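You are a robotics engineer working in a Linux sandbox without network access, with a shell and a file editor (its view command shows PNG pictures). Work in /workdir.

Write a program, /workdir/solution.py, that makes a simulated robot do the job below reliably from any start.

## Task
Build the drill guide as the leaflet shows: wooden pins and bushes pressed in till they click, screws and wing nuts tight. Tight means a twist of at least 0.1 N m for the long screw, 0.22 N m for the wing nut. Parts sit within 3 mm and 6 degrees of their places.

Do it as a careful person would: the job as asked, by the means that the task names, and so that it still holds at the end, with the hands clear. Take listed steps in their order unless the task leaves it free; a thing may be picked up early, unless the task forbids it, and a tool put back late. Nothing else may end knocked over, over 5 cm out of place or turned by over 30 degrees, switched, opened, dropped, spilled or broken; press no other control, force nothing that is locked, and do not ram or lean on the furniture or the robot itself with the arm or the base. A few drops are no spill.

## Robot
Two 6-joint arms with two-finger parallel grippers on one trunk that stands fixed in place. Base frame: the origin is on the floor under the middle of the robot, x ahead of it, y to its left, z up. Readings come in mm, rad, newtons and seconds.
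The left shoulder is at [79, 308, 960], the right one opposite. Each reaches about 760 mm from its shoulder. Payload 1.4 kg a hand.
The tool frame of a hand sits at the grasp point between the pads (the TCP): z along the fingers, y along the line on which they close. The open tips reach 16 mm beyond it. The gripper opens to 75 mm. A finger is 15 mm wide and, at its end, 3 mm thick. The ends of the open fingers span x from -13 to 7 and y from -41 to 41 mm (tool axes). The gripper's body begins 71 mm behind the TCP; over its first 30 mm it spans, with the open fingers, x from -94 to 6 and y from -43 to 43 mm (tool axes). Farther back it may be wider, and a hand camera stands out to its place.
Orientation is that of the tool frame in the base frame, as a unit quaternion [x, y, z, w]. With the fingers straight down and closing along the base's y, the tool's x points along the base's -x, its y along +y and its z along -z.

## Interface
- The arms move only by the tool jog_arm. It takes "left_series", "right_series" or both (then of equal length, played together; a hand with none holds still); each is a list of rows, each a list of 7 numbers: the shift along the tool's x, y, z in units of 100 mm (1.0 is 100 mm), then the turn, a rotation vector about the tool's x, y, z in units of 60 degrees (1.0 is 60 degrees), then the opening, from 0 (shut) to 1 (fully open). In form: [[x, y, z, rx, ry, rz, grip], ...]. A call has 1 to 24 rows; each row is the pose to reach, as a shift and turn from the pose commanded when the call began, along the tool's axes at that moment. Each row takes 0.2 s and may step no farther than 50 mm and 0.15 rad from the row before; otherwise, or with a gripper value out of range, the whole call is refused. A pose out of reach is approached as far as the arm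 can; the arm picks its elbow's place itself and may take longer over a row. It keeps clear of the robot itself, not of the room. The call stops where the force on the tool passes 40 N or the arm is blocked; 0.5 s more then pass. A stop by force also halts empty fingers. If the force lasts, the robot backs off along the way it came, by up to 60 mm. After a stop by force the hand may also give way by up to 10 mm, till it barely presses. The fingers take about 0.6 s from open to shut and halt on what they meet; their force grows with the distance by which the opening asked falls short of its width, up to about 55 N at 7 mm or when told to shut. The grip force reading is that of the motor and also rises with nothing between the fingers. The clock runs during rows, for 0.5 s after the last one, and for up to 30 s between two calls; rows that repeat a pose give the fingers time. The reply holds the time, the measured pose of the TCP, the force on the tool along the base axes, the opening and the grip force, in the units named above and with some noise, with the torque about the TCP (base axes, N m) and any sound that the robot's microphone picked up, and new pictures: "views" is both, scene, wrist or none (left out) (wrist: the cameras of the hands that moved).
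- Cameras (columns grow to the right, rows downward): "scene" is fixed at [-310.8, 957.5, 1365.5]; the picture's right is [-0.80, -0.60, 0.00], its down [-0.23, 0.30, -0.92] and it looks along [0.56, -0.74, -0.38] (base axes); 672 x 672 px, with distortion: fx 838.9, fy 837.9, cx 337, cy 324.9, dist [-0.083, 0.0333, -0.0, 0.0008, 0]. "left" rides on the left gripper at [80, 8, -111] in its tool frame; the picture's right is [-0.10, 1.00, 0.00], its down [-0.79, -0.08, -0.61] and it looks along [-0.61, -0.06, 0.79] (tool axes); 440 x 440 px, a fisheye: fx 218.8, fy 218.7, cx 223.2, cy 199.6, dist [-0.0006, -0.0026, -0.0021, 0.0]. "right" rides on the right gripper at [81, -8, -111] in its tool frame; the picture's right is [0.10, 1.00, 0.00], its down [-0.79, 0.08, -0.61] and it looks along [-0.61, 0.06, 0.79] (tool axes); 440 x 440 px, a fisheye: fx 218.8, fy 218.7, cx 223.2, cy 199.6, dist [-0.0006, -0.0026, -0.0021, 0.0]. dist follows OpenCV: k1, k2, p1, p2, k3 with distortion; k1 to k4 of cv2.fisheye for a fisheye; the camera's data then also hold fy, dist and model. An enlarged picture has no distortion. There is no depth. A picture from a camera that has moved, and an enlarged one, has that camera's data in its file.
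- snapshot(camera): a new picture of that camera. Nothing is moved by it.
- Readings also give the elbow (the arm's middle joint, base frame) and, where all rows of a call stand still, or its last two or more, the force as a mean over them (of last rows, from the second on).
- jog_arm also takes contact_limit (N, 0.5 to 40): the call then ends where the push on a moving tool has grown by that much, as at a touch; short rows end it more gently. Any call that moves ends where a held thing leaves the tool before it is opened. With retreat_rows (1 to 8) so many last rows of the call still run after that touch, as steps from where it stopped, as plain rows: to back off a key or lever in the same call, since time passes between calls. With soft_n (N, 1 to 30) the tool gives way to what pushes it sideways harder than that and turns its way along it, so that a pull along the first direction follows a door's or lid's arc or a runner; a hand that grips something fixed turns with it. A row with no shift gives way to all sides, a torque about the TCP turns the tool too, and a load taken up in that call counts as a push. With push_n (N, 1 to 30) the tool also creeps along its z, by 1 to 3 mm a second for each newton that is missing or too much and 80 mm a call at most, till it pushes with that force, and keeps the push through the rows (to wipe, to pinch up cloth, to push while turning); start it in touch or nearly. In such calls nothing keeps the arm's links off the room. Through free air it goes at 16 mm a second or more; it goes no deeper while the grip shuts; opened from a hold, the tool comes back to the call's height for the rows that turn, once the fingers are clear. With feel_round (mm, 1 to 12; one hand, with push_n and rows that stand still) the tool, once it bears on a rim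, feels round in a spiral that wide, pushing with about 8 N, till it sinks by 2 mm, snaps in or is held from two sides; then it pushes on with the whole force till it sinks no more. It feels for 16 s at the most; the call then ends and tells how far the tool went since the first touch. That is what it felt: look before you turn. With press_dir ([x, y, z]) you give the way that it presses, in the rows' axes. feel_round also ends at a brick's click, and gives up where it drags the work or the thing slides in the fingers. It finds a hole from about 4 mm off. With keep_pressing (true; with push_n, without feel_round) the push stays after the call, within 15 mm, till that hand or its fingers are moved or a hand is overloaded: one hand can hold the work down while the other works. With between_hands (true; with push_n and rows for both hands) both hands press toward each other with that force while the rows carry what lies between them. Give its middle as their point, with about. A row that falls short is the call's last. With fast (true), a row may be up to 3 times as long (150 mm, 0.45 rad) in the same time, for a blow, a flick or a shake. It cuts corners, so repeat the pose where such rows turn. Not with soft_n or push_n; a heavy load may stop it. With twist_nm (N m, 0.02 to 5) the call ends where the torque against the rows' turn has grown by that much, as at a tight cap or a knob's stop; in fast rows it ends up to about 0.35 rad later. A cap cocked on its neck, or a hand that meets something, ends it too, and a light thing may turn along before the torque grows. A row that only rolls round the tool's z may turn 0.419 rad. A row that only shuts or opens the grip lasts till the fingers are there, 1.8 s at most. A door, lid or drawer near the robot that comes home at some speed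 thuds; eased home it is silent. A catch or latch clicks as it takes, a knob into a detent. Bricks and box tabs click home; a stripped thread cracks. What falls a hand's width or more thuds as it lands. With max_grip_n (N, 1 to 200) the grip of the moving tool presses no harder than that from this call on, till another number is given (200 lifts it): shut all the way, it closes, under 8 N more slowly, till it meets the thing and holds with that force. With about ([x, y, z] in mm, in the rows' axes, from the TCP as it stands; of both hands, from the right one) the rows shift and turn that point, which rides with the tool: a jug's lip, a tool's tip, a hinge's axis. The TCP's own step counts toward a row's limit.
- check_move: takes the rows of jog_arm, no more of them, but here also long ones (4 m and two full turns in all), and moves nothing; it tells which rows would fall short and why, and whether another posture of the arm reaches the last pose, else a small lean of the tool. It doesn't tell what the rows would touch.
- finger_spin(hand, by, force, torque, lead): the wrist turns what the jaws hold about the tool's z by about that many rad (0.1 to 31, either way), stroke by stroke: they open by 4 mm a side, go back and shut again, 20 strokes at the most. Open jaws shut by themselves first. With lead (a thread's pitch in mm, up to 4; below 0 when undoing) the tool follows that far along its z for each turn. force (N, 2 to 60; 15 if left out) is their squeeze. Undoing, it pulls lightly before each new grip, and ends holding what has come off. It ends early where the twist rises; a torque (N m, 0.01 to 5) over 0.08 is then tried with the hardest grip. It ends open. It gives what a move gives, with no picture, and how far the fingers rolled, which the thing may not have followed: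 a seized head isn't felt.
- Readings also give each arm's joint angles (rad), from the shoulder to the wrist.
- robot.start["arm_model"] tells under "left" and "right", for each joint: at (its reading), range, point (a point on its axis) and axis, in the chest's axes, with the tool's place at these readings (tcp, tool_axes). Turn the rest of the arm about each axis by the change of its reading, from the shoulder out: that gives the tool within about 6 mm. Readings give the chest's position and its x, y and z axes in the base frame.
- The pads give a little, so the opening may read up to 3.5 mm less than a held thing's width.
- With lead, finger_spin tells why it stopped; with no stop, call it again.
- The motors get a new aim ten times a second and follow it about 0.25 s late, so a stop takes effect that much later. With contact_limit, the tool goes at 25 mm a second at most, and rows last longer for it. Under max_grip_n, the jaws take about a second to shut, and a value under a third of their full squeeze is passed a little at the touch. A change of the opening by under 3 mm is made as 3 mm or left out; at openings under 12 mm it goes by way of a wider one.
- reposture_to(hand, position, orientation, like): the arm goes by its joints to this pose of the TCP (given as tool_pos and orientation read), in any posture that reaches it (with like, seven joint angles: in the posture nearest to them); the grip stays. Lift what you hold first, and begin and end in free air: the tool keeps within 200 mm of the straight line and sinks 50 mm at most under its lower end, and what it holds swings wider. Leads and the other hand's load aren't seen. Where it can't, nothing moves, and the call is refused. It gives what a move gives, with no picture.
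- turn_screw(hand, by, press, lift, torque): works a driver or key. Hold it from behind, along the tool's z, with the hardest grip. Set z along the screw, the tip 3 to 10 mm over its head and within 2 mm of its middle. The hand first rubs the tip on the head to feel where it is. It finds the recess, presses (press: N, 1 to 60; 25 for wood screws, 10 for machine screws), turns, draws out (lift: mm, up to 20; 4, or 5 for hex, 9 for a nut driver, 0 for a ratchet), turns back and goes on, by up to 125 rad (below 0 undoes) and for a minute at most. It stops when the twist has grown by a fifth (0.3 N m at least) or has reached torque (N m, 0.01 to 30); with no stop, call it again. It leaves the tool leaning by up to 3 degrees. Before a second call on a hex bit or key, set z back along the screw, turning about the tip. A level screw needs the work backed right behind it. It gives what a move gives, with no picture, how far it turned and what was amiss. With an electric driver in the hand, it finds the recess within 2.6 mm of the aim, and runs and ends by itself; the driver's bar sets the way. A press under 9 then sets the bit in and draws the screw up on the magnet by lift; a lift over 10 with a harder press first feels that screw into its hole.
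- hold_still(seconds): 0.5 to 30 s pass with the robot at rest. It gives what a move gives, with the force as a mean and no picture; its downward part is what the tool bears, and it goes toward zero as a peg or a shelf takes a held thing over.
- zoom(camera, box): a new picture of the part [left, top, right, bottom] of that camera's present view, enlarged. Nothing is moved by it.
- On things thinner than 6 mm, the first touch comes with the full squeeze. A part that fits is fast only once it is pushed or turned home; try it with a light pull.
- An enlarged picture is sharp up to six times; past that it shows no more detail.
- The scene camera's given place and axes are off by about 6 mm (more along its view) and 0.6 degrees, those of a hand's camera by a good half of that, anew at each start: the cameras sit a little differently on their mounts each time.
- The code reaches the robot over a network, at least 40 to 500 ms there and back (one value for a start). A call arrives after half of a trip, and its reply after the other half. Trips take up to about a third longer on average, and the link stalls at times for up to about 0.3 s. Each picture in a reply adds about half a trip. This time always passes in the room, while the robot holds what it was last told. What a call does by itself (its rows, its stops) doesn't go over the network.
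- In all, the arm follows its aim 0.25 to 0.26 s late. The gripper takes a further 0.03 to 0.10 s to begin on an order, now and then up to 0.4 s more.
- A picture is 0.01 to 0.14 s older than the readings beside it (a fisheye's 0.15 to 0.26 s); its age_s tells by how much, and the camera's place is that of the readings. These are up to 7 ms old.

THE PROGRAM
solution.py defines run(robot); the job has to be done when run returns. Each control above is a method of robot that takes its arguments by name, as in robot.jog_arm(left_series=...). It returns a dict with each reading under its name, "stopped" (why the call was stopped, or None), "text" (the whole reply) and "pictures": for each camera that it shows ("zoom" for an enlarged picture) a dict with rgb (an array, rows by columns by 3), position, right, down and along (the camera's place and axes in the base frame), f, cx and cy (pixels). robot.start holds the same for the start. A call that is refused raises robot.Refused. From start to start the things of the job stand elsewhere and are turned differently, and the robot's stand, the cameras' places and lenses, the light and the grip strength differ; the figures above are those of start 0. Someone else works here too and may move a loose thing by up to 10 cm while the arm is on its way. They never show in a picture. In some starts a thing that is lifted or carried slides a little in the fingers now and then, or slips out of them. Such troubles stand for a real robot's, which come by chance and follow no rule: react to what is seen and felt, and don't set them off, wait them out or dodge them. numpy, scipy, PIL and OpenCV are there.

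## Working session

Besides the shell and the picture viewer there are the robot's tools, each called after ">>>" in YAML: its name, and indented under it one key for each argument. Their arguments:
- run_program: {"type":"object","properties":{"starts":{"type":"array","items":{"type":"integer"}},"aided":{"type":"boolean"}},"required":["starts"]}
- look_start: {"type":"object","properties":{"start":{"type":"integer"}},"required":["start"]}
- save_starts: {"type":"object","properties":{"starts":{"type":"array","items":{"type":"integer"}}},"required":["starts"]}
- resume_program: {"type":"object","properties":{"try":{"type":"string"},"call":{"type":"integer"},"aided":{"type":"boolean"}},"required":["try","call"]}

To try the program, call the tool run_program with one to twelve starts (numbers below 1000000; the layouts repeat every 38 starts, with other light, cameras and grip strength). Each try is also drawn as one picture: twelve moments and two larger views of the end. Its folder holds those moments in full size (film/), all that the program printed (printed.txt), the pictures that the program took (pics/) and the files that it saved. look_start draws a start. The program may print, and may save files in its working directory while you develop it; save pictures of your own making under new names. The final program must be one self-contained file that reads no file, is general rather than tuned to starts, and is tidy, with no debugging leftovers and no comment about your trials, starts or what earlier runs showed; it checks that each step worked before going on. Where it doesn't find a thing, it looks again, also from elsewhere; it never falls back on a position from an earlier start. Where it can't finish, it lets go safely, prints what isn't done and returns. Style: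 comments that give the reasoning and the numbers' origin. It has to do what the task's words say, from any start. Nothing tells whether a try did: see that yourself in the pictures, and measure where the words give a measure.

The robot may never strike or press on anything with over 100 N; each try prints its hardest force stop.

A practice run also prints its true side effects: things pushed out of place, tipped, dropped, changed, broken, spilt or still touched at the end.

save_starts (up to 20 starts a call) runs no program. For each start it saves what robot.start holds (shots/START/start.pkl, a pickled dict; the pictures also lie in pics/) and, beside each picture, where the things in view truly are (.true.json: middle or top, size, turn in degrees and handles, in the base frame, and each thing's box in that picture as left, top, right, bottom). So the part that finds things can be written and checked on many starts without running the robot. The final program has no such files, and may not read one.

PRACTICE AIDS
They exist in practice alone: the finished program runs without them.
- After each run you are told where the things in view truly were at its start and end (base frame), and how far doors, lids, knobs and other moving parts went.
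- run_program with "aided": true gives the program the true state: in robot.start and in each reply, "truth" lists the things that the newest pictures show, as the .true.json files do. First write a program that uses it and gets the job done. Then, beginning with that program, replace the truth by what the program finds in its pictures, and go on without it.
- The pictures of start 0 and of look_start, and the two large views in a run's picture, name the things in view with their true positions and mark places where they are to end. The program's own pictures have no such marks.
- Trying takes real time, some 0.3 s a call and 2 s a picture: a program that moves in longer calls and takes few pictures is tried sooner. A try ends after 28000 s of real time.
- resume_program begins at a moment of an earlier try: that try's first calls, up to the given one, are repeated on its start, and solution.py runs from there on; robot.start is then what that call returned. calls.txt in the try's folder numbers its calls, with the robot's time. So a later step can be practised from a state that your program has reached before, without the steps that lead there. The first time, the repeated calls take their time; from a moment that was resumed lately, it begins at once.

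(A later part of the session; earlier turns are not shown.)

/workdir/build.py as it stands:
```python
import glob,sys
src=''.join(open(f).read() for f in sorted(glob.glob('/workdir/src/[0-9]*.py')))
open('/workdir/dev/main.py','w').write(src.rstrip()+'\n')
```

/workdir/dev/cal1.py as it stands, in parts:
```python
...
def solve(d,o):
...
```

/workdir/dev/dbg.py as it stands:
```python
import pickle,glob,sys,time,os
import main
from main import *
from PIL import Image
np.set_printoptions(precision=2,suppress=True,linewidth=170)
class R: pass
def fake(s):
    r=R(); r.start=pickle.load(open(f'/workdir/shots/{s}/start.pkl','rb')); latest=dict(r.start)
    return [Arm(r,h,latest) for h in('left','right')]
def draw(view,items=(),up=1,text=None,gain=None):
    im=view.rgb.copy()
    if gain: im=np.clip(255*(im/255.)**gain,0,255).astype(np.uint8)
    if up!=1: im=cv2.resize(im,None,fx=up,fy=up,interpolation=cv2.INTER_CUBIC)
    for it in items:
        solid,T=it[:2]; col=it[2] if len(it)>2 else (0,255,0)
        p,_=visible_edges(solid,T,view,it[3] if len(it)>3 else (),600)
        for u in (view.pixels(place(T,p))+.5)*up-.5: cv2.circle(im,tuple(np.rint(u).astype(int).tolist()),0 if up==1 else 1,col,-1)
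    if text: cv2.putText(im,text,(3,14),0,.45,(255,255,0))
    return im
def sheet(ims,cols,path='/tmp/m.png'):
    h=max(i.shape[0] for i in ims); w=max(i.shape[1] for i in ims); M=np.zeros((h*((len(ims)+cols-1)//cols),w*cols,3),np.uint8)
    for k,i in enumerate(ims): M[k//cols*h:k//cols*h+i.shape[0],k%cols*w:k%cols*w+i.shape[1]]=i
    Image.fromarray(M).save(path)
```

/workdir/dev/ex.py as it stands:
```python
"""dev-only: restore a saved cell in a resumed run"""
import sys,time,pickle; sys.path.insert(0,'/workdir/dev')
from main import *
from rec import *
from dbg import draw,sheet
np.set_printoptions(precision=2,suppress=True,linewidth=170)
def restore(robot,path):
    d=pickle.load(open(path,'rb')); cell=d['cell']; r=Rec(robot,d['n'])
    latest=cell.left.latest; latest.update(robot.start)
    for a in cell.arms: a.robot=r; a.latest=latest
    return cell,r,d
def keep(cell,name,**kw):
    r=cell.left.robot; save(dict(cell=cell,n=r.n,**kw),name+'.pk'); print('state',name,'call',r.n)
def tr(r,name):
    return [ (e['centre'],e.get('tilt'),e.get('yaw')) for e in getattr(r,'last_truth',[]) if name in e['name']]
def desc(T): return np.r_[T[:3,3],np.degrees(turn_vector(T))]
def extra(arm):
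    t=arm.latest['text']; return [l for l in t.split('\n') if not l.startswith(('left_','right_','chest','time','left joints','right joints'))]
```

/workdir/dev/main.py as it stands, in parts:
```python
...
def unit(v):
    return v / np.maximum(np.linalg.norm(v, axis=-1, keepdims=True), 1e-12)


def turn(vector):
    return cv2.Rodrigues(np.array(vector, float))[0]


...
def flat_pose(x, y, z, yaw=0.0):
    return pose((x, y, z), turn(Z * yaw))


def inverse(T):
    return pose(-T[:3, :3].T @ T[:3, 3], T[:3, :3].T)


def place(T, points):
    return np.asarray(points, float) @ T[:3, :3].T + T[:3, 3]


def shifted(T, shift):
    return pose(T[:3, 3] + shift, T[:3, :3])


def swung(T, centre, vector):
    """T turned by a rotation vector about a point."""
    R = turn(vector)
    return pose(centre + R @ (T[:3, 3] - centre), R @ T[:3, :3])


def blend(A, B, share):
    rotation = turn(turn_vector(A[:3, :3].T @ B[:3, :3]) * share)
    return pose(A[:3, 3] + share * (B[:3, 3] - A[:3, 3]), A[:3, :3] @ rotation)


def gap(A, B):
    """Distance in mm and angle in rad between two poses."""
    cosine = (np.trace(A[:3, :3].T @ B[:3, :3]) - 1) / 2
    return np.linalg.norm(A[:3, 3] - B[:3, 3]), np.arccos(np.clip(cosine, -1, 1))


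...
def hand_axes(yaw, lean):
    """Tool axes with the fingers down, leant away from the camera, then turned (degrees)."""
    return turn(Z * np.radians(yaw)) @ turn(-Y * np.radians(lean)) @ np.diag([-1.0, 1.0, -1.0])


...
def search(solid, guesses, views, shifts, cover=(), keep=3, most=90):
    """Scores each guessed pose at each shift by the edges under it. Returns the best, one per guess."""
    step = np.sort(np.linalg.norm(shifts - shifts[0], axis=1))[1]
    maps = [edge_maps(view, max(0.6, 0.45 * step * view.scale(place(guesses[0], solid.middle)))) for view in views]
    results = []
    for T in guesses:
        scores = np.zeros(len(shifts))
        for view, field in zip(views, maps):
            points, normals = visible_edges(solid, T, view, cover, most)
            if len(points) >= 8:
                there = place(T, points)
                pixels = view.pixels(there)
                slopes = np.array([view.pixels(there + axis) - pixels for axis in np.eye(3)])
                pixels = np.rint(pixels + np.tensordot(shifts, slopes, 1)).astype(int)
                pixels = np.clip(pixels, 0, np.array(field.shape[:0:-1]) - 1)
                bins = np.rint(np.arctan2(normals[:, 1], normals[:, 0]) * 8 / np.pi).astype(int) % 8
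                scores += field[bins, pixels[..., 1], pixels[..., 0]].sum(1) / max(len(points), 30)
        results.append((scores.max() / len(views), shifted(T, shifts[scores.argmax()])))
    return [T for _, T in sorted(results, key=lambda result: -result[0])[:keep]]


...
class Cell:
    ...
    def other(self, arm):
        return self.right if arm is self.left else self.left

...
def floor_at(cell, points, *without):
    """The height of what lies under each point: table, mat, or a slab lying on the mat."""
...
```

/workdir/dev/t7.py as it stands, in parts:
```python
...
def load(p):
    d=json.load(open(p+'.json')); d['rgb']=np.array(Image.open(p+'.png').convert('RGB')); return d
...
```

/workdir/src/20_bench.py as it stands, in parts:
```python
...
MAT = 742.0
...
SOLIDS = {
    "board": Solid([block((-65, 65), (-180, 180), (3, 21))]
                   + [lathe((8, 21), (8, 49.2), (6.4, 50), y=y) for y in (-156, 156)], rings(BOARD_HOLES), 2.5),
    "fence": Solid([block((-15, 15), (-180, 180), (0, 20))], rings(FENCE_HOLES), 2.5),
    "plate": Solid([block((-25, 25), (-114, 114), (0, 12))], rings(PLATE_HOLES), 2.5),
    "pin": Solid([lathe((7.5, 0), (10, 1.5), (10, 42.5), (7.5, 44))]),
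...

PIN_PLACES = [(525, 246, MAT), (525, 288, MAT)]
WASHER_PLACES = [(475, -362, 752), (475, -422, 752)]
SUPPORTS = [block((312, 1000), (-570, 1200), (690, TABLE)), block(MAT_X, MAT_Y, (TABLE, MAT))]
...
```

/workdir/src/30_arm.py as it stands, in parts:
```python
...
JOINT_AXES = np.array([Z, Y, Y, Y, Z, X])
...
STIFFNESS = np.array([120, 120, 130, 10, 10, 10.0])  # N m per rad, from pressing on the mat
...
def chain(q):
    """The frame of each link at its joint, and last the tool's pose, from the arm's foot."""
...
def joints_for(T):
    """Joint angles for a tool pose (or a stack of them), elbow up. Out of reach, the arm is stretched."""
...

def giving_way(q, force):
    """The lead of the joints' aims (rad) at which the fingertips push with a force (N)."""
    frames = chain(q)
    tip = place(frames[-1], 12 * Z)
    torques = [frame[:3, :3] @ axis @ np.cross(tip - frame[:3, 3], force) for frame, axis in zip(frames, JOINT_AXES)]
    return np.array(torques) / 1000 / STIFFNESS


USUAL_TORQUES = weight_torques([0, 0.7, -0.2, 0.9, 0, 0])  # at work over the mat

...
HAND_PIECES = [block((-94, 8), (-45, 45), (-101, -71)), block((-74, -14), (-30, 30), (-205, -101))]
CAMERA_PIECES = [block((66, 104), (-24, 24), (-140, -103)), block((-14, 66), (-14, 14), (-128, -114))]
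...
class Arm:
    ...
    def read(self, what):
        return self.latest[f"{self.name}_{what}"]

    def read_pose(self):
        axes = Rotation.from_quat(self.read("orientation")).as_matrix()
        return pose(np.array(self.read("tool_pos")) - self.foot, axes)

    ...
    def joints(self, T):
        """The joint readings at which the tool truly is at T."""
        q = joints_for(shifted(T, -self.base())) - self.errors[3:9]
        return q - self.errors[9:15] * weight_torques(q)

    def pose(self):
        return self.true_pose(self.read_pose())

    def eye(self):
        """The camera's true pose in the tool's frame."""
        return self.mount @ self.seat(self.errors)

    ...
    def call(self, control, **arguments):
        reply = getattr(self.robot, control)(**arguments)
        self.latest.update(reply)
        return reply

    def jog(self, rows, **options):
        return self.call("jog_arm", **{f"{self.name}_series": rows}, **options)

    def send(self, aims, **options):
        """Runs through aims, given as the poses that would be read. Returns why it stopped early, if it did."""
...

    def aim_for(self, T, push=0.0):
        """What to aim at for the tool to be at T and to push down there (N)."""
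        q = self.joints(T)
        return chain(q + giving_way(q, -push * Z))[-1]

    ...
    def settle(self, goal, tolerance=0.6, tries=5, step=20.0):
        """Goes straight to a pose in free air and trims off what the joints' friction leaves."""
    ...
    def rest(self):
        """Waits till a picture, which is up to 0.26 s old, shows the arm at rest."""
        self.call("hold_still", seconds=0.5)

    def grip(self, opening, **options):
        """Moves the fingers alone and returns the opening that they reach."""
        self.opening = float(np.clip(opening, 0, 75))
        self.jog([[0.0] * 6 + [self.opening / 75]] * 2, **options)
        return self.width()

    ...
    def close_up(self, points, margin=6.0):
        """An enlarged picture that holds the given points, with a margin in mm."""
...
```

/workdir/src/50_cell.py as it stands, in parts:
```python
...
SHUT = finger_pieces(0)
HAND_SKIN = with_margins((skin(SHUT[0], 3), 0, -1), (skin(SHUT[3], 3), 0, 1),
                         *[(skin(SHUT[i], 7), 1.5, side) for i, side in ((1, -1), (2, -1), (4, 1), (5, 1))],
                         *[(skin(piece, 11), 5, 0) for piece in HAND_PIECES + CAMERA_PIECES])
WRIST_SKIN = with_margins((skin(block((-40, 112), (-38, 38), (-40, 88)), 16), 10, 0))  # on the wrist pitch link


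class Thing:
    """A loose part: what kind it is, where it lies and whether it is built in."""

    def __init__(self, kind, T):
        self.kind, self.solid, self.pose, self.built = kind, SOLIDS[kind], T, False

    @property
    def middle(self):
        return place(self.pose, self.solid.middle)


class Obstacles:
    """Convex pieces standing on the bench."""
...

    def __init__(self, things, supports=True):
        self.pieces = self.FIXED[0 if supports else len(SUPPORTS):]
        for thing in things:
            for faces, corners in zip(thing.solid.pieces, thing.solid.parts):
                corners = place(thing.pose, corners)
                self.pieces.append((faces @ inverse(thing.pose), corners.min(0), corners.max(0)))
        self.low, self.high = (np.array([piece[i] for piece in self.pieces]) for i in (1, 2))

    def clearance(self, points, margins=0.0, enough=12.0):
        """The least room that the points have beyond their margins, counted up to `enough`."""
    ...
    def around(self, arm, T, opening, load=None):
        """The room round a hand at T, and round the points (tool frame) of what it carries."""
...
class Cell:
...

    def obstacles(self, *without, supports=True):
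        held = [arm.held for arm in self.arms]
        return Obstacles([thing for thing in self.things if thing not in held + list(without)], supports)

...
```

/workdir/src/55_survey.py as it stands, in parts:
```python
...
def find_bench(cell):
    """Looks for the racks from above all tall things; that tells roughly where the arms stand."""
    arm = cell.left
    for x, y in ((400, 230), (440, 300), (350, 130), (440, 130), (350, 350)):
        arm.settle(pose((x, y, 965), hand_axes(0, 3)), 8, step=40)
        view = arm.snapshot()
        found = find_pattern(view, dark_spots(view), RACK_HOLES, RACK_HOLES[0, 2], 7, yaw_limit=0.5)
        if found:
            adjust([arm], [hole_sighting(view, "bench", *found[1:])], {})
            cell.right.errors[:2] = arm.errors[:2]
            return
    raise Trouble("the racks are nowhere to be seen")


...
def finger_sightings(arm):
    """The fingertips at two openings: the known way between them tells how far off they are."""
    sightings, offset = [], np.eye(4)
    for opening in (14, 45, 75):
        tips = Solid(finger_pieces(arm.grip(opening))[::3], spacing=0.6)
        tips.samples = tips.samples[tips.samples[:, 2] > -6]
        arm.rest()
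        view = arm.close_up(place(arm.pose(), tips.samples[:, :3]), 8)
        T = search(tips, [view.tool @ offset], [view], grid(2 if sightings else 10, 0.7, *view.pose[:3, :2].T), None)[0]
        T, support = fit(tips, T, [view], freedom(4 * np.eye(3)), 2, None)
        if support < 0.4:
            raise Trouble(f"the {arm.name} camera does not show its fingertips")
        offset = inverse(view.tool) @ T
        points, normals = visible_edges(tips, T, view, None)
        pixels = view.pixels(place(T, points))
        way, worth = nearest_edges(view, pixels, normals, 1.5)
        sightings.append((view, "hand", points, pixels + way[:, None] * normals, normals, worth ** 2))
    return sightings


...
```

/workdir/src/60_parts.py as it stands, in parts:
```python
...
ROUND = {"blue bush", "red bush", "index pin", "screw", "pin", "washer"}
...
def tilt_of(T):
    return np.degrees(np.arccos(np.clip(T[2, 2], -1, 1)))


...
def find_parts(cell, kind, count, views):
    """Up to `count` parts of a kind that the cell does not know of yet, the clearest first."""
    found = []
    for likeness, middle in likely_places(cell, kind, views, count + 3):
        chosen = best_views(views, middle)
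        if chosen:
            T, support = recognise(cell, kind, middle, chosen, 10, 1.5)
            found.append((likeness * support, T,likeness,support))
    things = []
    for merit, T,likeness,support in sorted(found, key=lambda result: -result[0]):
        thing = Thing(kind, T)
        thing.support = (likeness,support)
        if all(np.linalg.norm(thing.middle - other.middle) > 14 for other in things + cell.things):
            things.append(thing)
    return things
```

View /tmp/m.png

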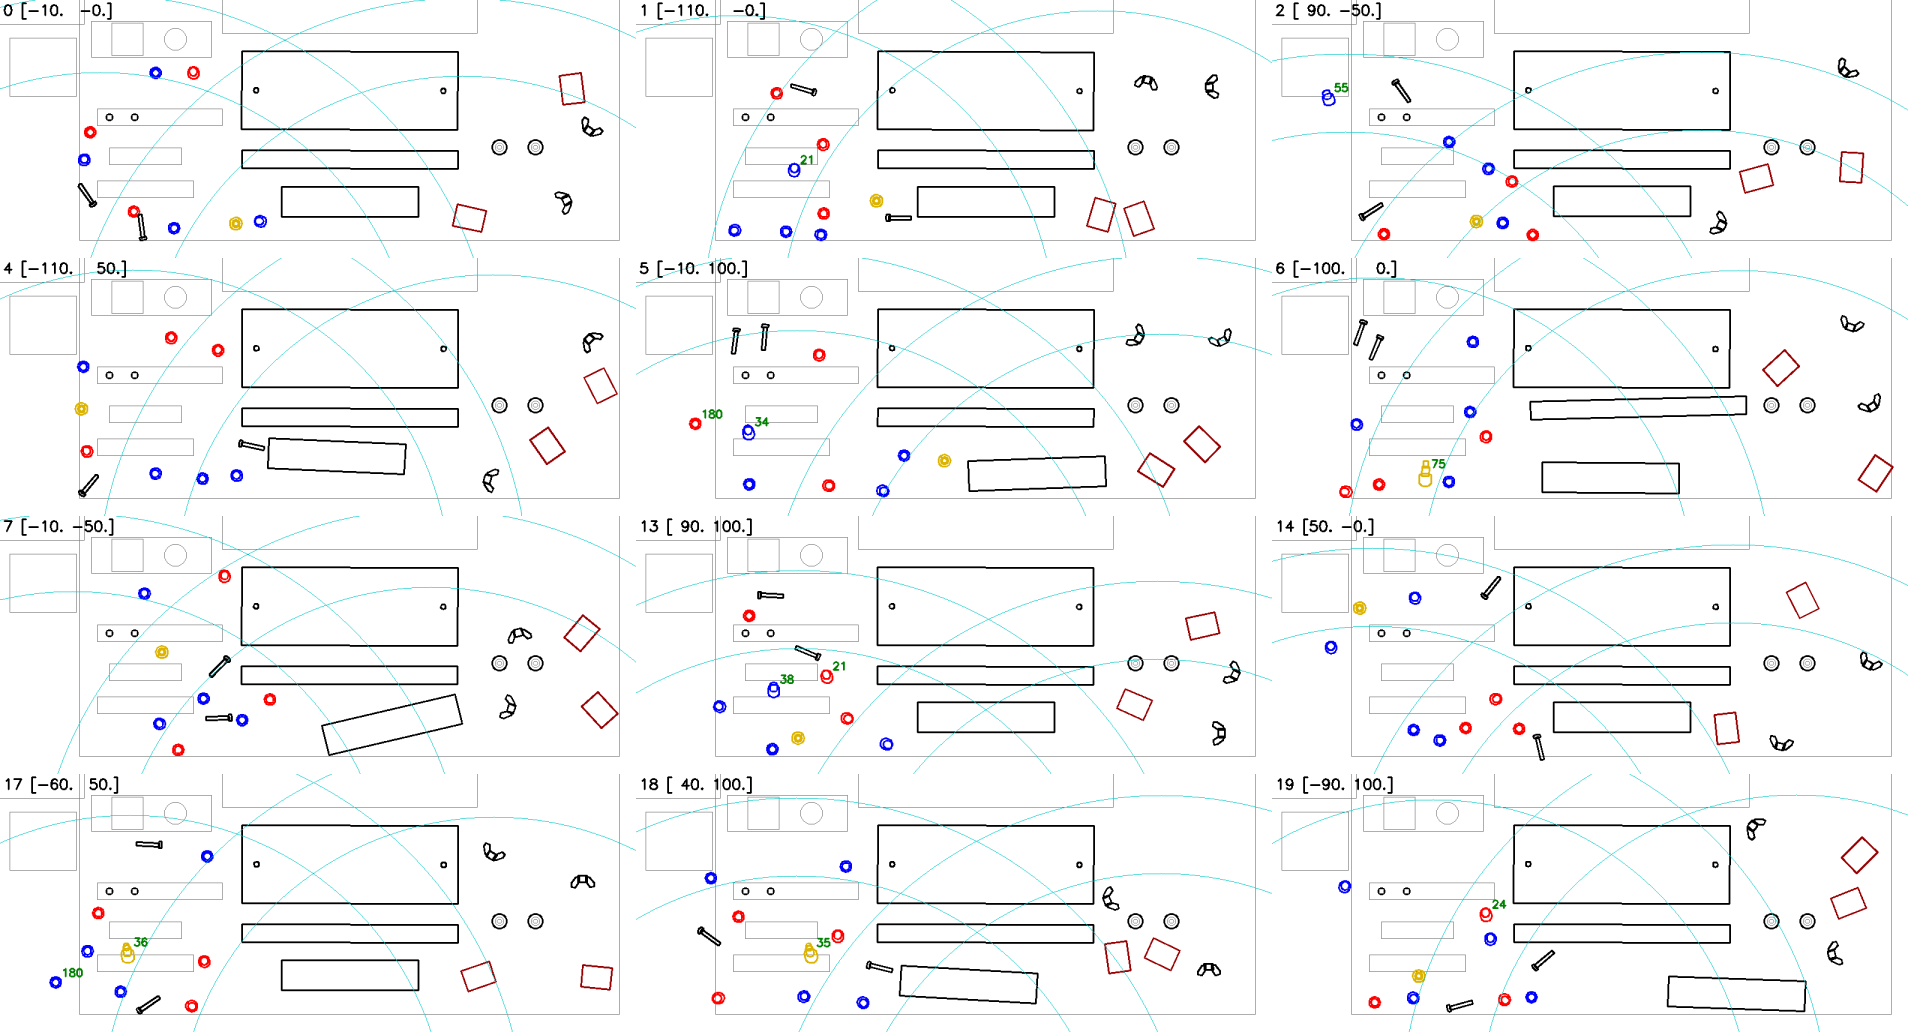

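```bash
cd /workdir && for s in 0 1 2 4 5 6 7 13 14 17 18 19; do stat -c '%n birth %w  mod %y' runs/014_start$s/log.txt | cut -c1-120; tail -1 runs/014_start$s/calls.txt; done; ls -la --time-style=full-iso runs/027_start1 runs/014_start0 | cut -c30-; nproc; free -m
```

```text
runs/014_start0/log.txt birth 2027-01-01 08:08:38.878357180 +0000  mod 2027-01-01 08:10:08.738360464 +0000
87 128.3 s zoom
runs/014_start1/log.txt birth 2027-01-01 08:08:38.974357184 +0000  mod 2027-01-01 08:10:07.654360425 +0000
87 124.4 s zoom
runs/014_start2/log.txt birth 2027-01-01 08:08:51.806357653 +0000  mod 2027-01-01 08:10:16.030360731 +0000
86 115.9 s zoom
runs/014_start4/log.txt birth 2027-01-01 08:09:06.186358178 +0000  mod 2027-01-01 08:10:34.406361403 +0000
87 118.9 s zoom
runs/014_start5/log.txt birth 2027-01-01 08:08:50.162357593 +0000  mod 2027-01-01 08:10:17.514360785 +0000
87 118.1 s zoom
runs/014_start6/log.txt birth 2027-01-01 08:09:06.074358174 +0000  mod 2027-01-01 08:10:39.826361601 +0000
87 136.2 s zoom
runs/014_start7/log.txt birth 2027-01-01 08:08:38.978357184 +0000  mod 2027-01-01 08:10:10.726360537 +0000
87 129.2 s zoom
runs/014_start13/log.txt birth 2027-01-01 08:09:06.850358203 +0000  mod 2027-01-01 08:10:27.538361152 +0000
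85 107.8 s zoom
runs/014_start14/log.txt birth 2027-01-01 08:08:51.846640858 +0000  mod 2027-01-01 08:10:15.187033871 +0000
87 115.1 s zoom
runs/014_start17/log.txt birth 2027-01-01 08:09:07.198358215 +0000  mod 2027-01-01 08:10:48.426361915 +0000
88 148.6 s zoom
runs/014_start18/log.txt birth 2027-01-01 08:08:39.102357188 +0000  mod 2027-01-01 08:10:21.426360928 +0000
87 152.6 s zoom
runs/014_start19/log.txt birth 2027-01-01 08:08:50.646357610 +0000  mod 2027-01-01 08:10:23.950361020 +0000
84 133.9 s zoom


 4096 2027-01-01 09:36:12.126549182 +0000 .
 4096 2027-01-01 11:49:21.786841198 +0000 ..
50329 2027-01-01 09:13:38.614499712 +0000 cal.pk
 1654 1970-01-01 00:00:00.000000000 +0000 calls.txt
 4096 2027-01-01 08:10:14.890360689 +0000 film
07383 1970-01-01 00:00:00.000000000 +0000 film.png
21894 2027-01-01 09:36:12.131215823 +0000 found.pk
11117 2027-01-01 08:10:08.738360464 +0000 log.txt
 4096 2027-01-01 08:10:08.732638876 +0000 pics
    0 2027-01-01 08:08:34.266357012 +0000 printed.txt
  340 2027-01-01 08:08:33.975897964 +0000 solution.py
49582 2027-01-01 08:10:08.794360467 +0000 survey.pk



4096 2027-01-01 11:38:22.798817112 +0000 .
4096 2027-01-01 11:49:21.786841198 +0000 ..
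4188 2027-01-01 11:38:00.428150425 +0000 L.pk
5347 1970-01-01 00:00:00.000000000 +0000 calls.txt
4096 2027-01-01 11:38:22.774817111 +0000 film
6405 1970-01-01 00:00:00.000000000 +0000 film.png
1552 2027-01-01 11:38:00.423898905 +0000 log.txt
2651 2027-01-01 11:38:00.423898905 +0000 printed.txt
1321 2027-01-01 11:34:26.603791979 +0000 solution.py
2
               total        used        free      shared  buff/cache   available
Mem:            3984         320        3658          13         228        3664
Swap:              0           0           0
```

```bash
cd /workdir && python - <<'EOF'
import re
p='src/30_arm.py'; s=open(p).read()
a=s.index('def giving_way(q, force):'); b=s.index('USUAL_TORQUES')
s=s[:a]+'''def levers(q):
    """How far (m) the fingertips move for one rad of each joint."""
    frames = chain(q)
    tip = place(frames[-1], 12 * Z)
    return np.array([np.cross(frame[:3, :3] @ axis, tip - frame[:3, 3]) for frame, axis in zip(frames, JOINT_AXES)]) / 1000


'''+s[b:]
a=s.index('    def aim_for(self'); b=s.index('    def grip(self')
s=s[:a]+'''    def anchor(self):
        """Makes the present pose the commanded one, where that is no longer known."""
        self.call("reposture_to", hand=self.name, position=self.read("tool_pos"),
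                  orientation=self.read("orientation"), like=self.read("joint angles"))
        self.aim = self.read_pose()

    def aim_for(self, T, push=0.0):
        """What to aim at for the tool to be at T and to push down there (N)."""
        q = self.joints(T)
        return chain(q - levers(q) @ Z * push / STIFFNESS)[-1]

    def line(self, goal, step=20.0, swing=0.12):
        start = self.pose()
        distance, angle = gap(start, goal)
        count = int(np.ceil(max(distance / step, angle / swing, 1)))
        return [blend(start, goal, (i + 1) / count) for i in range(count)]

    def follow(self, poses, wait=2, **options):
        """Runs through poses, bearing what is held. The rows of waiting let the arm come to rest."""
        weight = WEIGHTS.get(self.held.kind, 0) if self.held else 0
        aims = [self.aim_for(T, -weight) for T in poses]
        return self.send(aims + aims[-1:] * wait, **options)

    def nudge(self, shift=(0, 0, 0), push=0.0, rows=1, wait=2):
        """Moves the aim on by a shift (mm) and by more downward push (N).

        Sideways shifts go mostly to the soft wrist joints: the friction of shoulder and elbow
        would swallow them, and in touch they then change the downward push least.
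        """
        arms = levers(joints_for(self.read_pose()))
        yields = arms / STIFFNESS[:, None]
        force = np.linalg.solve(arms.T @ yields, np.multiply(shift, (1, 1, 0)) / 1000) - push * Z
        goal = chain(joints_for(shifted(self.aim, Z * shift[2])) + yields @ force)[-1]
        return self.send([blend(self.aim, goal, min((i + 1) / rows, 1)) for i in range(rows + wait)])

    def trim(self, goal, across=0.6, up=1.5, tries=5):
        """Takes out the few mm by which friction and sag leave the tool off a pose."""
        for _ in range(tries):
            miss = goal[:3, 3] - self.pose()[:3, 3]
            off = np.array([np.hypot(*miss[:2]) > across] * 2 + [abs(miss[2]) > up])
            if not off.any() or self.nudge(np.clip(miss * off * 0.9, -6, 6)):
                break

    def relax(self):
        """Takes the aim back to where the tool is, so that the arm does not spring when it lets go."""
        self.send([blend(self.aim, self.read_pose(), min(i / 2, 1)) for i in (1, 2, 3)])

    def bearing(self):
        """The upward force on the tool. It is good to about 1 N; the sideways ones are not."""
        return self.read("contact_force")[2]

'''+s[b:]
s=s.replace('''        self.jog([[0.0] * 6 + [self.opening / 75]] * 2, **options)''','''        self.jog([[0.0] * 6 + [self.opening / 75]] * 3, **options)''')
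open(p,'w').write(s)
p='src/20_bench.py'; s=open(p).read()
s=s.replace('PIN_PLACES =','WEIGHTS = {"fence": 1.5, "plate": 3.0}  # N; the other parts are too light to make the arm sag\n\nPIN_PLACES =',1)
open(p,'w').write(s)
p='src/55_survey.py'; s=open(p).read()
s=s.replace('''        arm.settle(pose((x, y, 965), hand_axes(0, 3)), 8, step=40)
''','''        arm.follow(arm.line(pose((x, y, 965), hand_axes(0, 3)), 40), wait=3)
''').replace('''        arm.rest()
        view = arm.close_up(place(arm.pose(), tips''','''        view = arm.close_up(place(arm.pose(), tips''').replace('''                arm.rest()
''','')
open(p,'w').write(s)
p='src/60_parts.py'; s=open(p).read()
s=s.replace('found.append((likeness * support, T,likeness,support))','found.append((likeness * support, T))').replace('for merit, T,likeness,support in sorted','for _, T in sorted').replace('        thing.support = (likeness,support)\n','').replace('''            things.append(thing)
    return things
''','''            things.append(thing)
    return things[:count]
''')
open(p,'w').write(s)
EOF
cat > src/65_grasps.py <<'EOF'
# ======================================================================================
# Choosing grasps
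# ======================================================================================

# Where the pads take a part: height on its axis, the axis along which they close, the width
# there, and how much worse that is than the first choice.
GRIPS = {
    "pin": [(36, Y, 10, 0), (22, Y, 10, 1)],
    "blue bush": [(17, Y, 18, 0)], "red bush": [(17, Y, 18, 0)],
    "index pin": [(31, Y, 20, 0)],
    "screw": [(26, Y, 6, 0), (20, Y, 6, 0.4), (39.5, Y, 11, 2)],
    "wing nut": [(15, Y, 38, 0)],
    "washer": [(1, Y, 24, 0)],
    "stop block": [(13, Y, 36, 0), (13, X, 49, 0.3)],
    "fence": [(12, X, 30, 0)], "plate": [(7.5, X, 50, 0)],
}
# Where on the pads (x and z of the tool), and how much worse: low parts get only a corner.
PADS = [(0, 10, 0), (0, 12.5, 0.3), (3, 13, 0.6), (-3, 13, 0.6), (4.3, 14, 1.2), (-4, 14, 1.2)]
LEANS = np.arange(-45, 70, 6)
SPINS = np.array([flat_pose(0, 0, 0, angle) for angle in np.radians(np.arange(0, 360, 15))])
HAND_CORNERS = np.vstack(SHUT + HAND_PIECES + CAMERA_PIECES)


def strain(arm, T):
    """How awkward tool poses (a stack) are; infinite where they are out of reach.

    At a lean of 15 degrees the fingertips are straight under the wrist, which suits pushing
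    and turning. Near a joint's limit or a straight elbow the arm settles less exactly.
    """
    slack = arm.slack(T)
    lean = np.degrees(np.arctan2(-T[..., 2, 0], -T[..., 2, 2]))
    cost = ((lean - 15) / 30) ** 2 + (T[..., 2, 1] / 0.3) ** 2 + 3 * np.maximum(1 - slack / 0.45, 0) ** 2
    return np.where(slack > 0.04, cost, np.inf)


def cramp(obstacles, arm, T, opening):
    """How tight it is round a hand that comes down to T. Its tips may get close to what is below."""
    if obstacles.around(arm, T, opening) < 0.2 or min(arm.slack(shifted(T, Z * 20)), arm.slack(T)) < 0.03:
        return np.inf
    room = obstacles.around(arm, shifted(T, 3 * Z), opening)
    return 3 * max(1 - room / 3, 0) ** 2


def flips(kind, T):
    """The poses in which a part looks the same as at T, spins of round parts aside."""
    axes = {"stop block": (X, Y, Z), "fence": (Z,), "wing nut": (Z,), "pin": (Y,), "washer": (Y,)}.get(kind, ())
    return [T] + [T @ swung(np.eye(4), SOLIDS[kind].middle, np.pi * axis) for axis in axes]


class Places:
    """The poses in which a part may be put down, each with how much worse it is than the best."""

    def __init__(self, cell, thing, poses, costs=0.0, early=0.0):
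        """early: the hand may let go that much (mm) before the part is down."""
        self.poses, self.costs = np.array(poses), np.broadcast_to(costs, len(poses))
        self.obstacles, self.early = cell.obstacles(thing), early

    def best(self, arm, hold, opening):
        """The cost and the pose of the best one for this hold, or infinity and None."""
        tools = pose(Z * self.early) @ self.poses @ inverse(hold)
        costs, best = strain(arm, tools) + self.costs, (np.inf, None)
        for i in np.argsort(costs)[:30]:
            if costs[i] >= best[0]:
                break
            cost = costs[i] + cramp(self.obstacles, arm, tools[i], opening)
            best = (cost, self.poses[i]) if cost < best[0] else best
        return best


class Grasp:
    """An arm, the pose of its tool and its opening, and the part's pose in the shut fingers."""

    def __init__(self, arm, T, opening, width, hold):
        self.arm, self.pose, self.opening, self.width, self.hold = arm, T, opening, width, hold


def closing_frames(kind, T, axis):
    """The part's equivalent poses whose closing axis is near enough to level, and that axis."""
    frames = flips(kind, T)
    if kind in ROUND:
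        level = np.arctan2(-T[2, 1], -T[2, 0]) if abs(T[2, 2]) < 0.99 else 0.0
        frames = [A @ flat_pose(0, 0, 0, level * np.sign(A[:3, 1] @ T[:3, 1]) * np.sign(A[:3, 2] @ T[:3, 2])) @ spin
                  for A in frames for spin in SPINS]
    return [(A, sign * A[:3, :3] @ axis) for A in frames for sign in ((1,) if kind in ROUND else (1, -1))
            if abs(A[2, :3] @ axis) < 0.55]


def candidates(thing, skews):
    """All grasps of a part: stacks of tool poses, of aligned part poses, widths and costs.

    A skew is an angle by which the closing fingers turn the part on the mat.
    """
    tools, parts, widths, costs = [], [], [], []
    leant = np.array([pose(axes=turn(-Y * np.radians(lean))) @ pose((-x, 0, -z))
                      for lean in LEANS for x, z, _ in PADS])
    for (height, axis, width, cost), skew in itertools.product(GRIPS[thing.kind], skews):
        aligned = swung(thing.pose, place(thing.pose, Z * height), Z * np.radians(skew))
        for A, closing in closing_frames(thing.kind, aligned, axis):
            across = unit(np.cross(closing, -Z))
            tools.append(pose(place(A, Z * height), np.c_[across, closing, np.cross(across, closing)]) @ leant)
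            parts += [A] * len(leant)
            widths += [width] * len(leant)
            costs += [cost + abs(skew) / 8 + pad[2] for _ in LEANS for pad in PADS]
    return np.vstack(tools), parts, np.array(widths), np.array(costs)


def choose_grasp(cell, thing, places, skews=(0,), arms=None):
    """The best grasp with which a part can be both taken and put in one of the places, or None."""
    obstacles, itself = cell.obstacles(thing), Obstacles([thing], fixed=False)
    alone = Obstacles([Thing(thing.kind, np.eye(4))], fixed=False)
    tools, parts, widths, costs = candidates(thing, skews)
    floor = place(thing.pose, thing.solid.corners)[:, 2].min() - (20 if thing.kind == "washer" else 0)
    costs = np.where((tools[:, 2, :3] @ HAND_CORNERS.T).min(1) + tools[:, 2, 3] > min(floor, MAT) - 13, costs, np.inf)
    best, least = None, np.inf
    for arm in arms or cell.arms:
        prior, known = costs + strain(arm, tools), {}
        for i in np.argsort(prior):
            if prior[i] >= least:
                break
            hold = inverse(tools[i]) @ parts[i]
            key = tuple((hold[:3, 2 if thing.kind in ROUND else 0:] / (0.05, 0.05, 0.05, 1)[2 if thing.kind in ROUND else 0:]).round().flat)
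            if key not in known:
                pinches = alone.clearance(place(inverse(hold), finger_points(widths[i] + 1.5))) < 0.3
                known[key] = np.inf if pinches else places.best(arm, hold, widths[i] + 6)[0]
            for extra, worse in ((10, 0), (6, 0.5), (22, 0.5), (34, 1)):
                cost, opening = prior[i] + known[key] + worse, min(widths[i] + extra, 75)
                if cost < least and itself.clearance(place(tools[i], finger_points(opening))) > 2.4:
                    cost += cramp(obstacles, arm, tools[i], opening)
                    if cost < least:
                        best, least = Grasp(arm, tools[i], opening, widths[i], hold), cost
                    if extra > 6:
                        continue
    if best:
        best.cost = least
    return best


EOF
python - <<'EOF'
p='/workdir/src/50_cell.py'; s=open(p).read()
s=s.replace('''WRIST_SKIN =''','''FINGER_SKIN = HAND_SKIN[HAND_SKIN[:, 4] != 0]
WRIST_SKIN =''',1)
s=s.replace('''class Thing:''','''def finger_points(opening):
    return FINGER_SKIN[:, :3] + np.outer(FINGER_SKIN[:, 4], Y * opening / 2)


class Thing:''',1)
s=s.replace('''    def __init__(self, things, supports=True):
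        self.pieces = self.FIXED[0 if supports else len(SUPPORTS):]''','''    def __init__(self, things, fixed=True):
        self.pieces = self.FIXED * fixed''')
s=s.replace('''    def obstacles(self, *without, supports=True):''','''    def obstacles(self, *without):''').replace("+ list(without)], supports)","+ list(without)])")
open(p,'w').write(s)
EOF
python build.py; cd dev; cat > t8.py <<'EOF'
from ex import *
for s in map(int,sys.argv[1:]):
    cell=pickle.load(open(f'/workdir/runs/014_start{s}/found.pk','rb'))['cell']
    for t in cell.things:
        if t.kind=='board': continue
        t0=time.time()
        class Any:
            def best(s,*a): return 0,None
        g=choose_grasp(cell,t,Any()) or choose_grasp(cell,t,Any(),(-15,15,-30,30,-45,45))
        if not g or g.cost>2.5: print(s,t.kind,t.middle.round(),round(tilt_of(t.pose)),g and (g.arm.name,round(g.cost,1),round(np.degrees(np.arctan2(-g.pose[2,0],-g.pose[2,2]))),g.opening-g.width,g.width),round(time.time()-t0,2))
print(len(HAND_SKIN))
EOF
OMP_NUM_THREADS=1 python t8.py 0 1 2 4 5 6 7 13 14 17 18 19
```

```text
0 wing nut [ 385. -470.  749.] 102 None 8.37
1 wing nut [ 583. -381.  750.] 93 None 5.67
1 wing nut [ 576. -489.  750.] 84 None 5.69
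2 blue bush [558. 377. 740.] 55 ('left', np.float64(4.2), 33, np.int64(10), np.int64(18)) 1.56
2 wing nut [ 604. -487.  750.] 83 None 0.28
13 wing nut [ 358. -501.  749.] 88 None 8.47
13 wing nut [ 458. -524.  749.] 94 None 9.92
13 screw [588. 246. 746.] 87 ('left', np.float64(10.5), 51, np.int64(34), np.int64(6)) 10.44
14 wing nut [ 341. -377.  750.] 91 None 6.18
14 wing nut [ 476. -525.  750.] 86 ('right', np.float64(5.6), 9, np.int64(6), np.int64(38)) 1.57
17 wing nut [ 588. -351.  751.] 90 None 4.12
17 wing nut [ 541. -501.  749.] 96 None 5.86
17 screw [603. 222. 745.] 83 ('left', np.float64(4.5), 9, np.int64(6), np.int64(11)) 4.56
18 wing nut [ 395. -484.  749.] 90 None 7.22
18 wing nut [ 511. -319.  751.] 89 ('right', np.float64(3.8), 27, np.int64(10), np.int64(38)) 0.6
2008
```

```bash
cd /workdir/dev; cat > /tmp/a.py <<'EOF'
import sys; sys.path.insert(0,'/workdir/dev')
from ex import *
for s in (0,1,2,4,5,6,7,13,14,17,18,19):
    cell=pickle.load(open(f'/workdir/runs/014_start{s}/found.pk','rb'))['cell']
    for t in cell.things:
        if t.kind=='wing nut': print(s,t.middle,round(tilt_of(t.pose)),'roll',round(np.degrees(np.arcsin(t.pose[2,1]))),'low',place(t.pose,t.solid.corners)[:,2].min().round(1))
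import json,glob
for f in sorted(glob.glob('/workdir/shots/*/pics/*.true.json'))[:60]:
    for e in json.load(open(f)) if isinstance(json.load(open(f)),list) else json.load(open(f)).get('things',[]):
        if 'wing' in e['name']: print(f[15:20],{k:v for k,v in e.items() if k not in('box','name')})
EOF
python /tmp/a.py | head -40
```

```text
0 [ 506.42 -513.69  750.25] 88 roll -13 low 742.4
0 [ 384.62 -470.38  748.73] 102 roll 15 low 740.2
1 [ 582.89 -380.76  749.73] 93 roll 19 low 741.2
1 [ 575.77 -489.39  749.57] 84 roll -16 low 741.1
2 [ 346.73 -274.83  749.89] 80 roll 14 low 740.8
2 [ 604.13 -486.98  749.55] 83 roll -15 low 741.0
4 [ 582.38 -514.67  748.93] 95 roll 0 low 741.4
4 [ 350.63 -346.28  750.37] 92 roll 1 low 742.9
5 [ 589.47 -364.07  749.97] 87 roll -2 low 742.0
5 [ 585.61 -504.86  750.48] 89 roll -1 low 742.8
6 [ 476.3  -527.78  749.65] 87 roll -4 low 741.7
6 [ 609.38 -494.96  749.99] 90 roll -1 low 742.4
7 [ 521.79 -394.34  750.71] 97 roll -1 low 743.2
7 [ 400.76 -377.31  749.35] 94 roll 1 low 741.8
13 [ 358.44 -501.18  748.92] 88 roll 15 low 741.1
13 [ 457.72 -524.32  749.49] 94 roll -20 low 740.6
14 [ 340.74 -377.39  750.23] 91 roll -15 low 742.7
14 [ 476.12 -525.48  750.35] 86 roll -14 low 742.2
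17 [ 588.24 -350.96  750.51] 90 roll -17 low 743.0
17 [ 541.21 -500.53  749.42] 96 roll 12 low 741.9
18 [ 394.55 -484.08  748.82] 90 roll 22 low 739.8
18 [ 511.   -319.12  750.72] 89 roll -11 low 743.0
19 [ 420.55 -466.77  749.7 ] 86 roll 1 low 741.5
19 [ 631.48 -334.04  749.01] 103 roll -4 low 741.6
```

```bash
cd /workdir && cat > src/65_grasps.py <<'EOF'
# ======================================================================================
# Choosing grasps
# ======================================================================================

# Where the pads take a part: the height on its axis, the axis along which they close, the
# width there, and how much worse that is than the first choice. A grip from end to end
# cannot set a part upright; it serves to fetch one that lies awkwardly.
BUSH_GRIPS = [(17, Y, 18, 0), (10.5, Z, 21, 3)]
GRIPS = {
    "pin": [(36, Y, 10, 0), (22, Y, 10, 1), (22, Z, 44, 3)],
    "blue bush": BUSH_GRIPS, "red bush": BUSH_GRIPS,
    "index pin": [(31, Y, 20, 0), (20.5, Z, 41, 4)],
    "screw": [(26, Y, 6, 0), (20, Y, 6, 0.4), (39.5, Y, 11, 3), (21, Z, 42, 4)],
    "wing nut": [(15, Y, 38, 0), (5, Z, 10, 3)],
    "washer": [(1, Y, 24, 0)],
    "stop block": [(13, Y, 36, 0), (13, X, 49, 0.3)],
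    "fence": [(12, X, 30, 0)], "plate": [(7.5, X, 50, 0)],
}
# Where on the pads (x and z of the tool), and how much worse: low parts get only a corner.
PADS = [(0, 10, 0), (0, 12.5, 0.3), (3, 13, 0.6), (-3, 13, 0.6), (4.3, 14, 1.2), (-4, 14, 1.2)]
LEANS = np.arange(-45, 70, 6)
SPINS = np.array([flat_pose(0, 0, 0, angle) for angle in np.radians(np.arange(0, 360, 15))])


def strain(arm, T):
    """How awkward tool poses (a stack) are; infinite where they are out of reach.

    At a lean of 15 degrees the fingertips are straight under the wrist, which suits pushing
    and turning. Near a joint's limit or a straight elbow the arm settles less exactly.
    """
    slack = arm.slack(T)
    lean = np.degrees(np.arctan2(-T[..., 2, 0], -T[..., 2, 2]))
    cost = ((lean - 15) / 30) ** 2 + (T[..., 2, 1] / 0.3) ** 2 + 3 * np.maximum(1 - slack / 0.45, 0) ** 2
    return np.where(np.minimum(slack, arm.slack(pose(25 * Z) @ T)) > 0.04, cost, np.inf)


def cramp(obstacles, arm, T, opening):
    """How tight it is round a hand that comes down to T. Its tips may get close to what is below."""
    if obstacles.around(arm, T, opening) < 0.2:
        return np.inf
    room = min(obstacles.around(arm, shifted(T, height * Z), opening) for height in (3, 20))
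    return 3 * max(1 - room / 3, 0) ** 2 if room > 0.2 else np.inf


def flips(kind, T):
    """The poses in which a part looks the same as at T, spins of round parts aside."""
    axes = {"stop block": (X, Y, Z), "fence": (Z,), "wing nut": (Z,), "pin": (Y,), "washer": (Y,)}.get(kind, ())
    return [T] + [T @ swung(np.eye(4), SOLIDS[kind].middle, np.pi * axis) for axis in axes]


def nearest_alike(kind, T, other):
    """Of the poses in which a part looks as at T, the one that is turned least from another."""
    if kind not in ROUND:
        return min(flips(kind, T), key=lambda A: gap(A, other)[1])
    T = max(flips(kind, T), key=lambda A: A[:3, 2] @ other[:3, 2])
    mix = T[:3, :2].T @ other[:3, :2]
    return T @ flat_pose(0, 0, 0, np.arctan2(mix[1, 0] - mix[0, 1], mix[0, 0] + mix[1, 1]))


class Places:
    """The poses in which a part may be put down, each with how much worse it is than the best."""

    def __init__(self, cell, thing, poses, costs=0.0, early=0.0):
        """early: the hand may let go that much (mm) before the part is down."""
        self.poses, self.costs = np.array(poses), np.broadcast_to(costs, len(poses))
        self.obstacles, self.early = cell.obstacles(thing), early

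    def best(self, arm, hold, opening):
        """The cost and the pose of the best one for this hold, or infinity and None."""
        tools = pose(Z * self.early) @ self.poses @ inverse(hold)
        costs, best = strain(arm, tools) + self.costs, (np.inf, None)
        for i in np.argsort(costs)[:30]:
            if costs[i] >= best[0]:
                break
            cost = costs[i] + cramp(self.obstacles, arm, tools[i], opening)
            best = (cost, self.poses[i]) if cost < best[0] else best
        return best


class Grasp:
    """An arm, the pose of its tool and its opening, and the part's pose in the shut fingers."""

    def __init__(self, arm, T, opening, width, hold, cost):
        self.arm, self.pose, self.opening, self.width, self.hold, self.cost = arm, T, opening, width, hold, cost


def closing_frames(kind, T, axis):
    """The part's like poses whose closing axis is near enough to level, each with that axis."""
    frames = flips(kind, T)
    if (kind in ROUND or kind == "wing nut") and 15 < tilt_of(T) < 165:
        # The pads roll a lying nut level, and a round part is the same at any roll.
        frames = [A @ flat_pose(0, 0, 0, np.arctan(A[2, 1] / (A[2, 0] + 1e-9))) for A in frames]
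    if kind in ROUND and axis is Y:
        pairs = [(A @ spin, 1) for A in frames for spin in SPINS]
    else:
        pairs = itertools.product(frames, (1, -1))
    return [(A, sign * A[:3, :3] @ axis) for A, sign in pairs if abs(A[2, :3] @ axis) < 0.55]


def candidates(thing, skews):
    """All grasps of a part: tool poses, the part's poses once gripped, widths and costs.

    A skew is an angle by which the closing fingers turn the part on the mat.
    """
    rows = []
    leant = [(pose(axes=turn(-Y * np.radians(lean))) @ pose((-x, 0, -z)), cost) for lean in LEANS for x, z, cost in PADS]
    for (height, axis, width, cost), skew in itertools.product(GRIPS[thing.kind], skews):
        aligned = swung(thing.pose, place(thing.pose, Z * height), Z * np.radians(skew))
        for A, closing in closing_frames(thing.kind, aligned, axis):
            across = unit(np.cross(closing, -Z))
            upright = pose(place(A, Z * height), np.c_[across, closing, np.cross(across, closing)])
            rows += [(upright @ offset, A, width, cost + worse + abs(skew) / 8) for offset, worse in leant]
    return map(np.array, zip(*rows))


def choose_grasp(cell, thing, places, skews=(0,)):
    """The best grasp with which a part can be both taken and put in one of the places, or None."""
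    obstacles, itself = cell.obstacles(thing), Obstacles([thing], fixed=False)
    alone = Obstacles([Thing(thing.kind, np.eye(4))], fixed=False)
    tools, parts, widths, costs = candidates(thing, skews)
    lowest = (tools[:, 2, :3] @ np.vstack(SHUT).T).min(1) + tools[:, 2, 3] - abs(tools[:, 2, 1]) * widths / 2
    costs = np.where(lowest > floor_at(cell, thing.middle[None], thing)[0] - 1, costs, np.inf)
    priors = np.array([costs + strain(arm, tools) for arm in cell.arms])
    best, least, placing = None, np.inf, {}
    for side, i in zip(*np.unravel_index(np.argsort(priors, None), priors.shape)):
        if priors[side, i] >= least:
            break
        arm, T, width, hold = cell.arms[side], tools[i], widths[i], inverse(tools[i]) @ parts[i]
        key = (side, *np.rint(hold[:3] * (20, 20, 20, 1)).flat)
        if key not in placing:
            pinches = alone.clearance(place(inverse(hold), finger_points(width + 1.5))) < 0.3
            placing[key] = np.inf if pinches else places.best(arm, hold, width + 6)[0]
        for extra, worse in ((10, 0), (6, 0.5), (22, 0.5), (34, 1)):
            cost, opening = priors[side, i] + placing[key] + worse, min(width + extra, 75)
            if cost < least and itself.clearance(place(T, finger_points(opening))) > 2.4:
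                cost += cramp(obstacles, arm, T, opening)
                if cost < least:
                    best, least = Grasp(arm, T, opening, width, hold, cost), cost
    return best


EOF
python build.py; cd dev; sed -i 's/g.opening-g.width,g.width/int(g.opening-g.width),int(g.width)/; s/round(g.cost,1)/float(round(g.cost,1))/; s/g.cost>2.5/g.cost>2/' t8.py; time OMP_NUM_THREADS=1 python t8.py 0 1 2 4 5 6 7 13 14 17 18 19
```

```text
2 blue bush [558. 377. 740.] 55 ('left', 4.2, 33, 10, 18) 2.03
2 wing nut [ 604. -487.  750.] 83 None 0.8
13 wing nut [ 458. -524.  749.] 94 ('right', 4.5, 33, 22, 10) 0.99
13 screw [588. 246. 746.] 87 ('left', 10.5, 51, 34, 6) 1.08
17 screw [603. 222. 745.] 83 ('left', 5.5, 9, 6, 11) 1.78
2008
real	0m22.834s
user	0m21.512s
sys	0m0.118s
```

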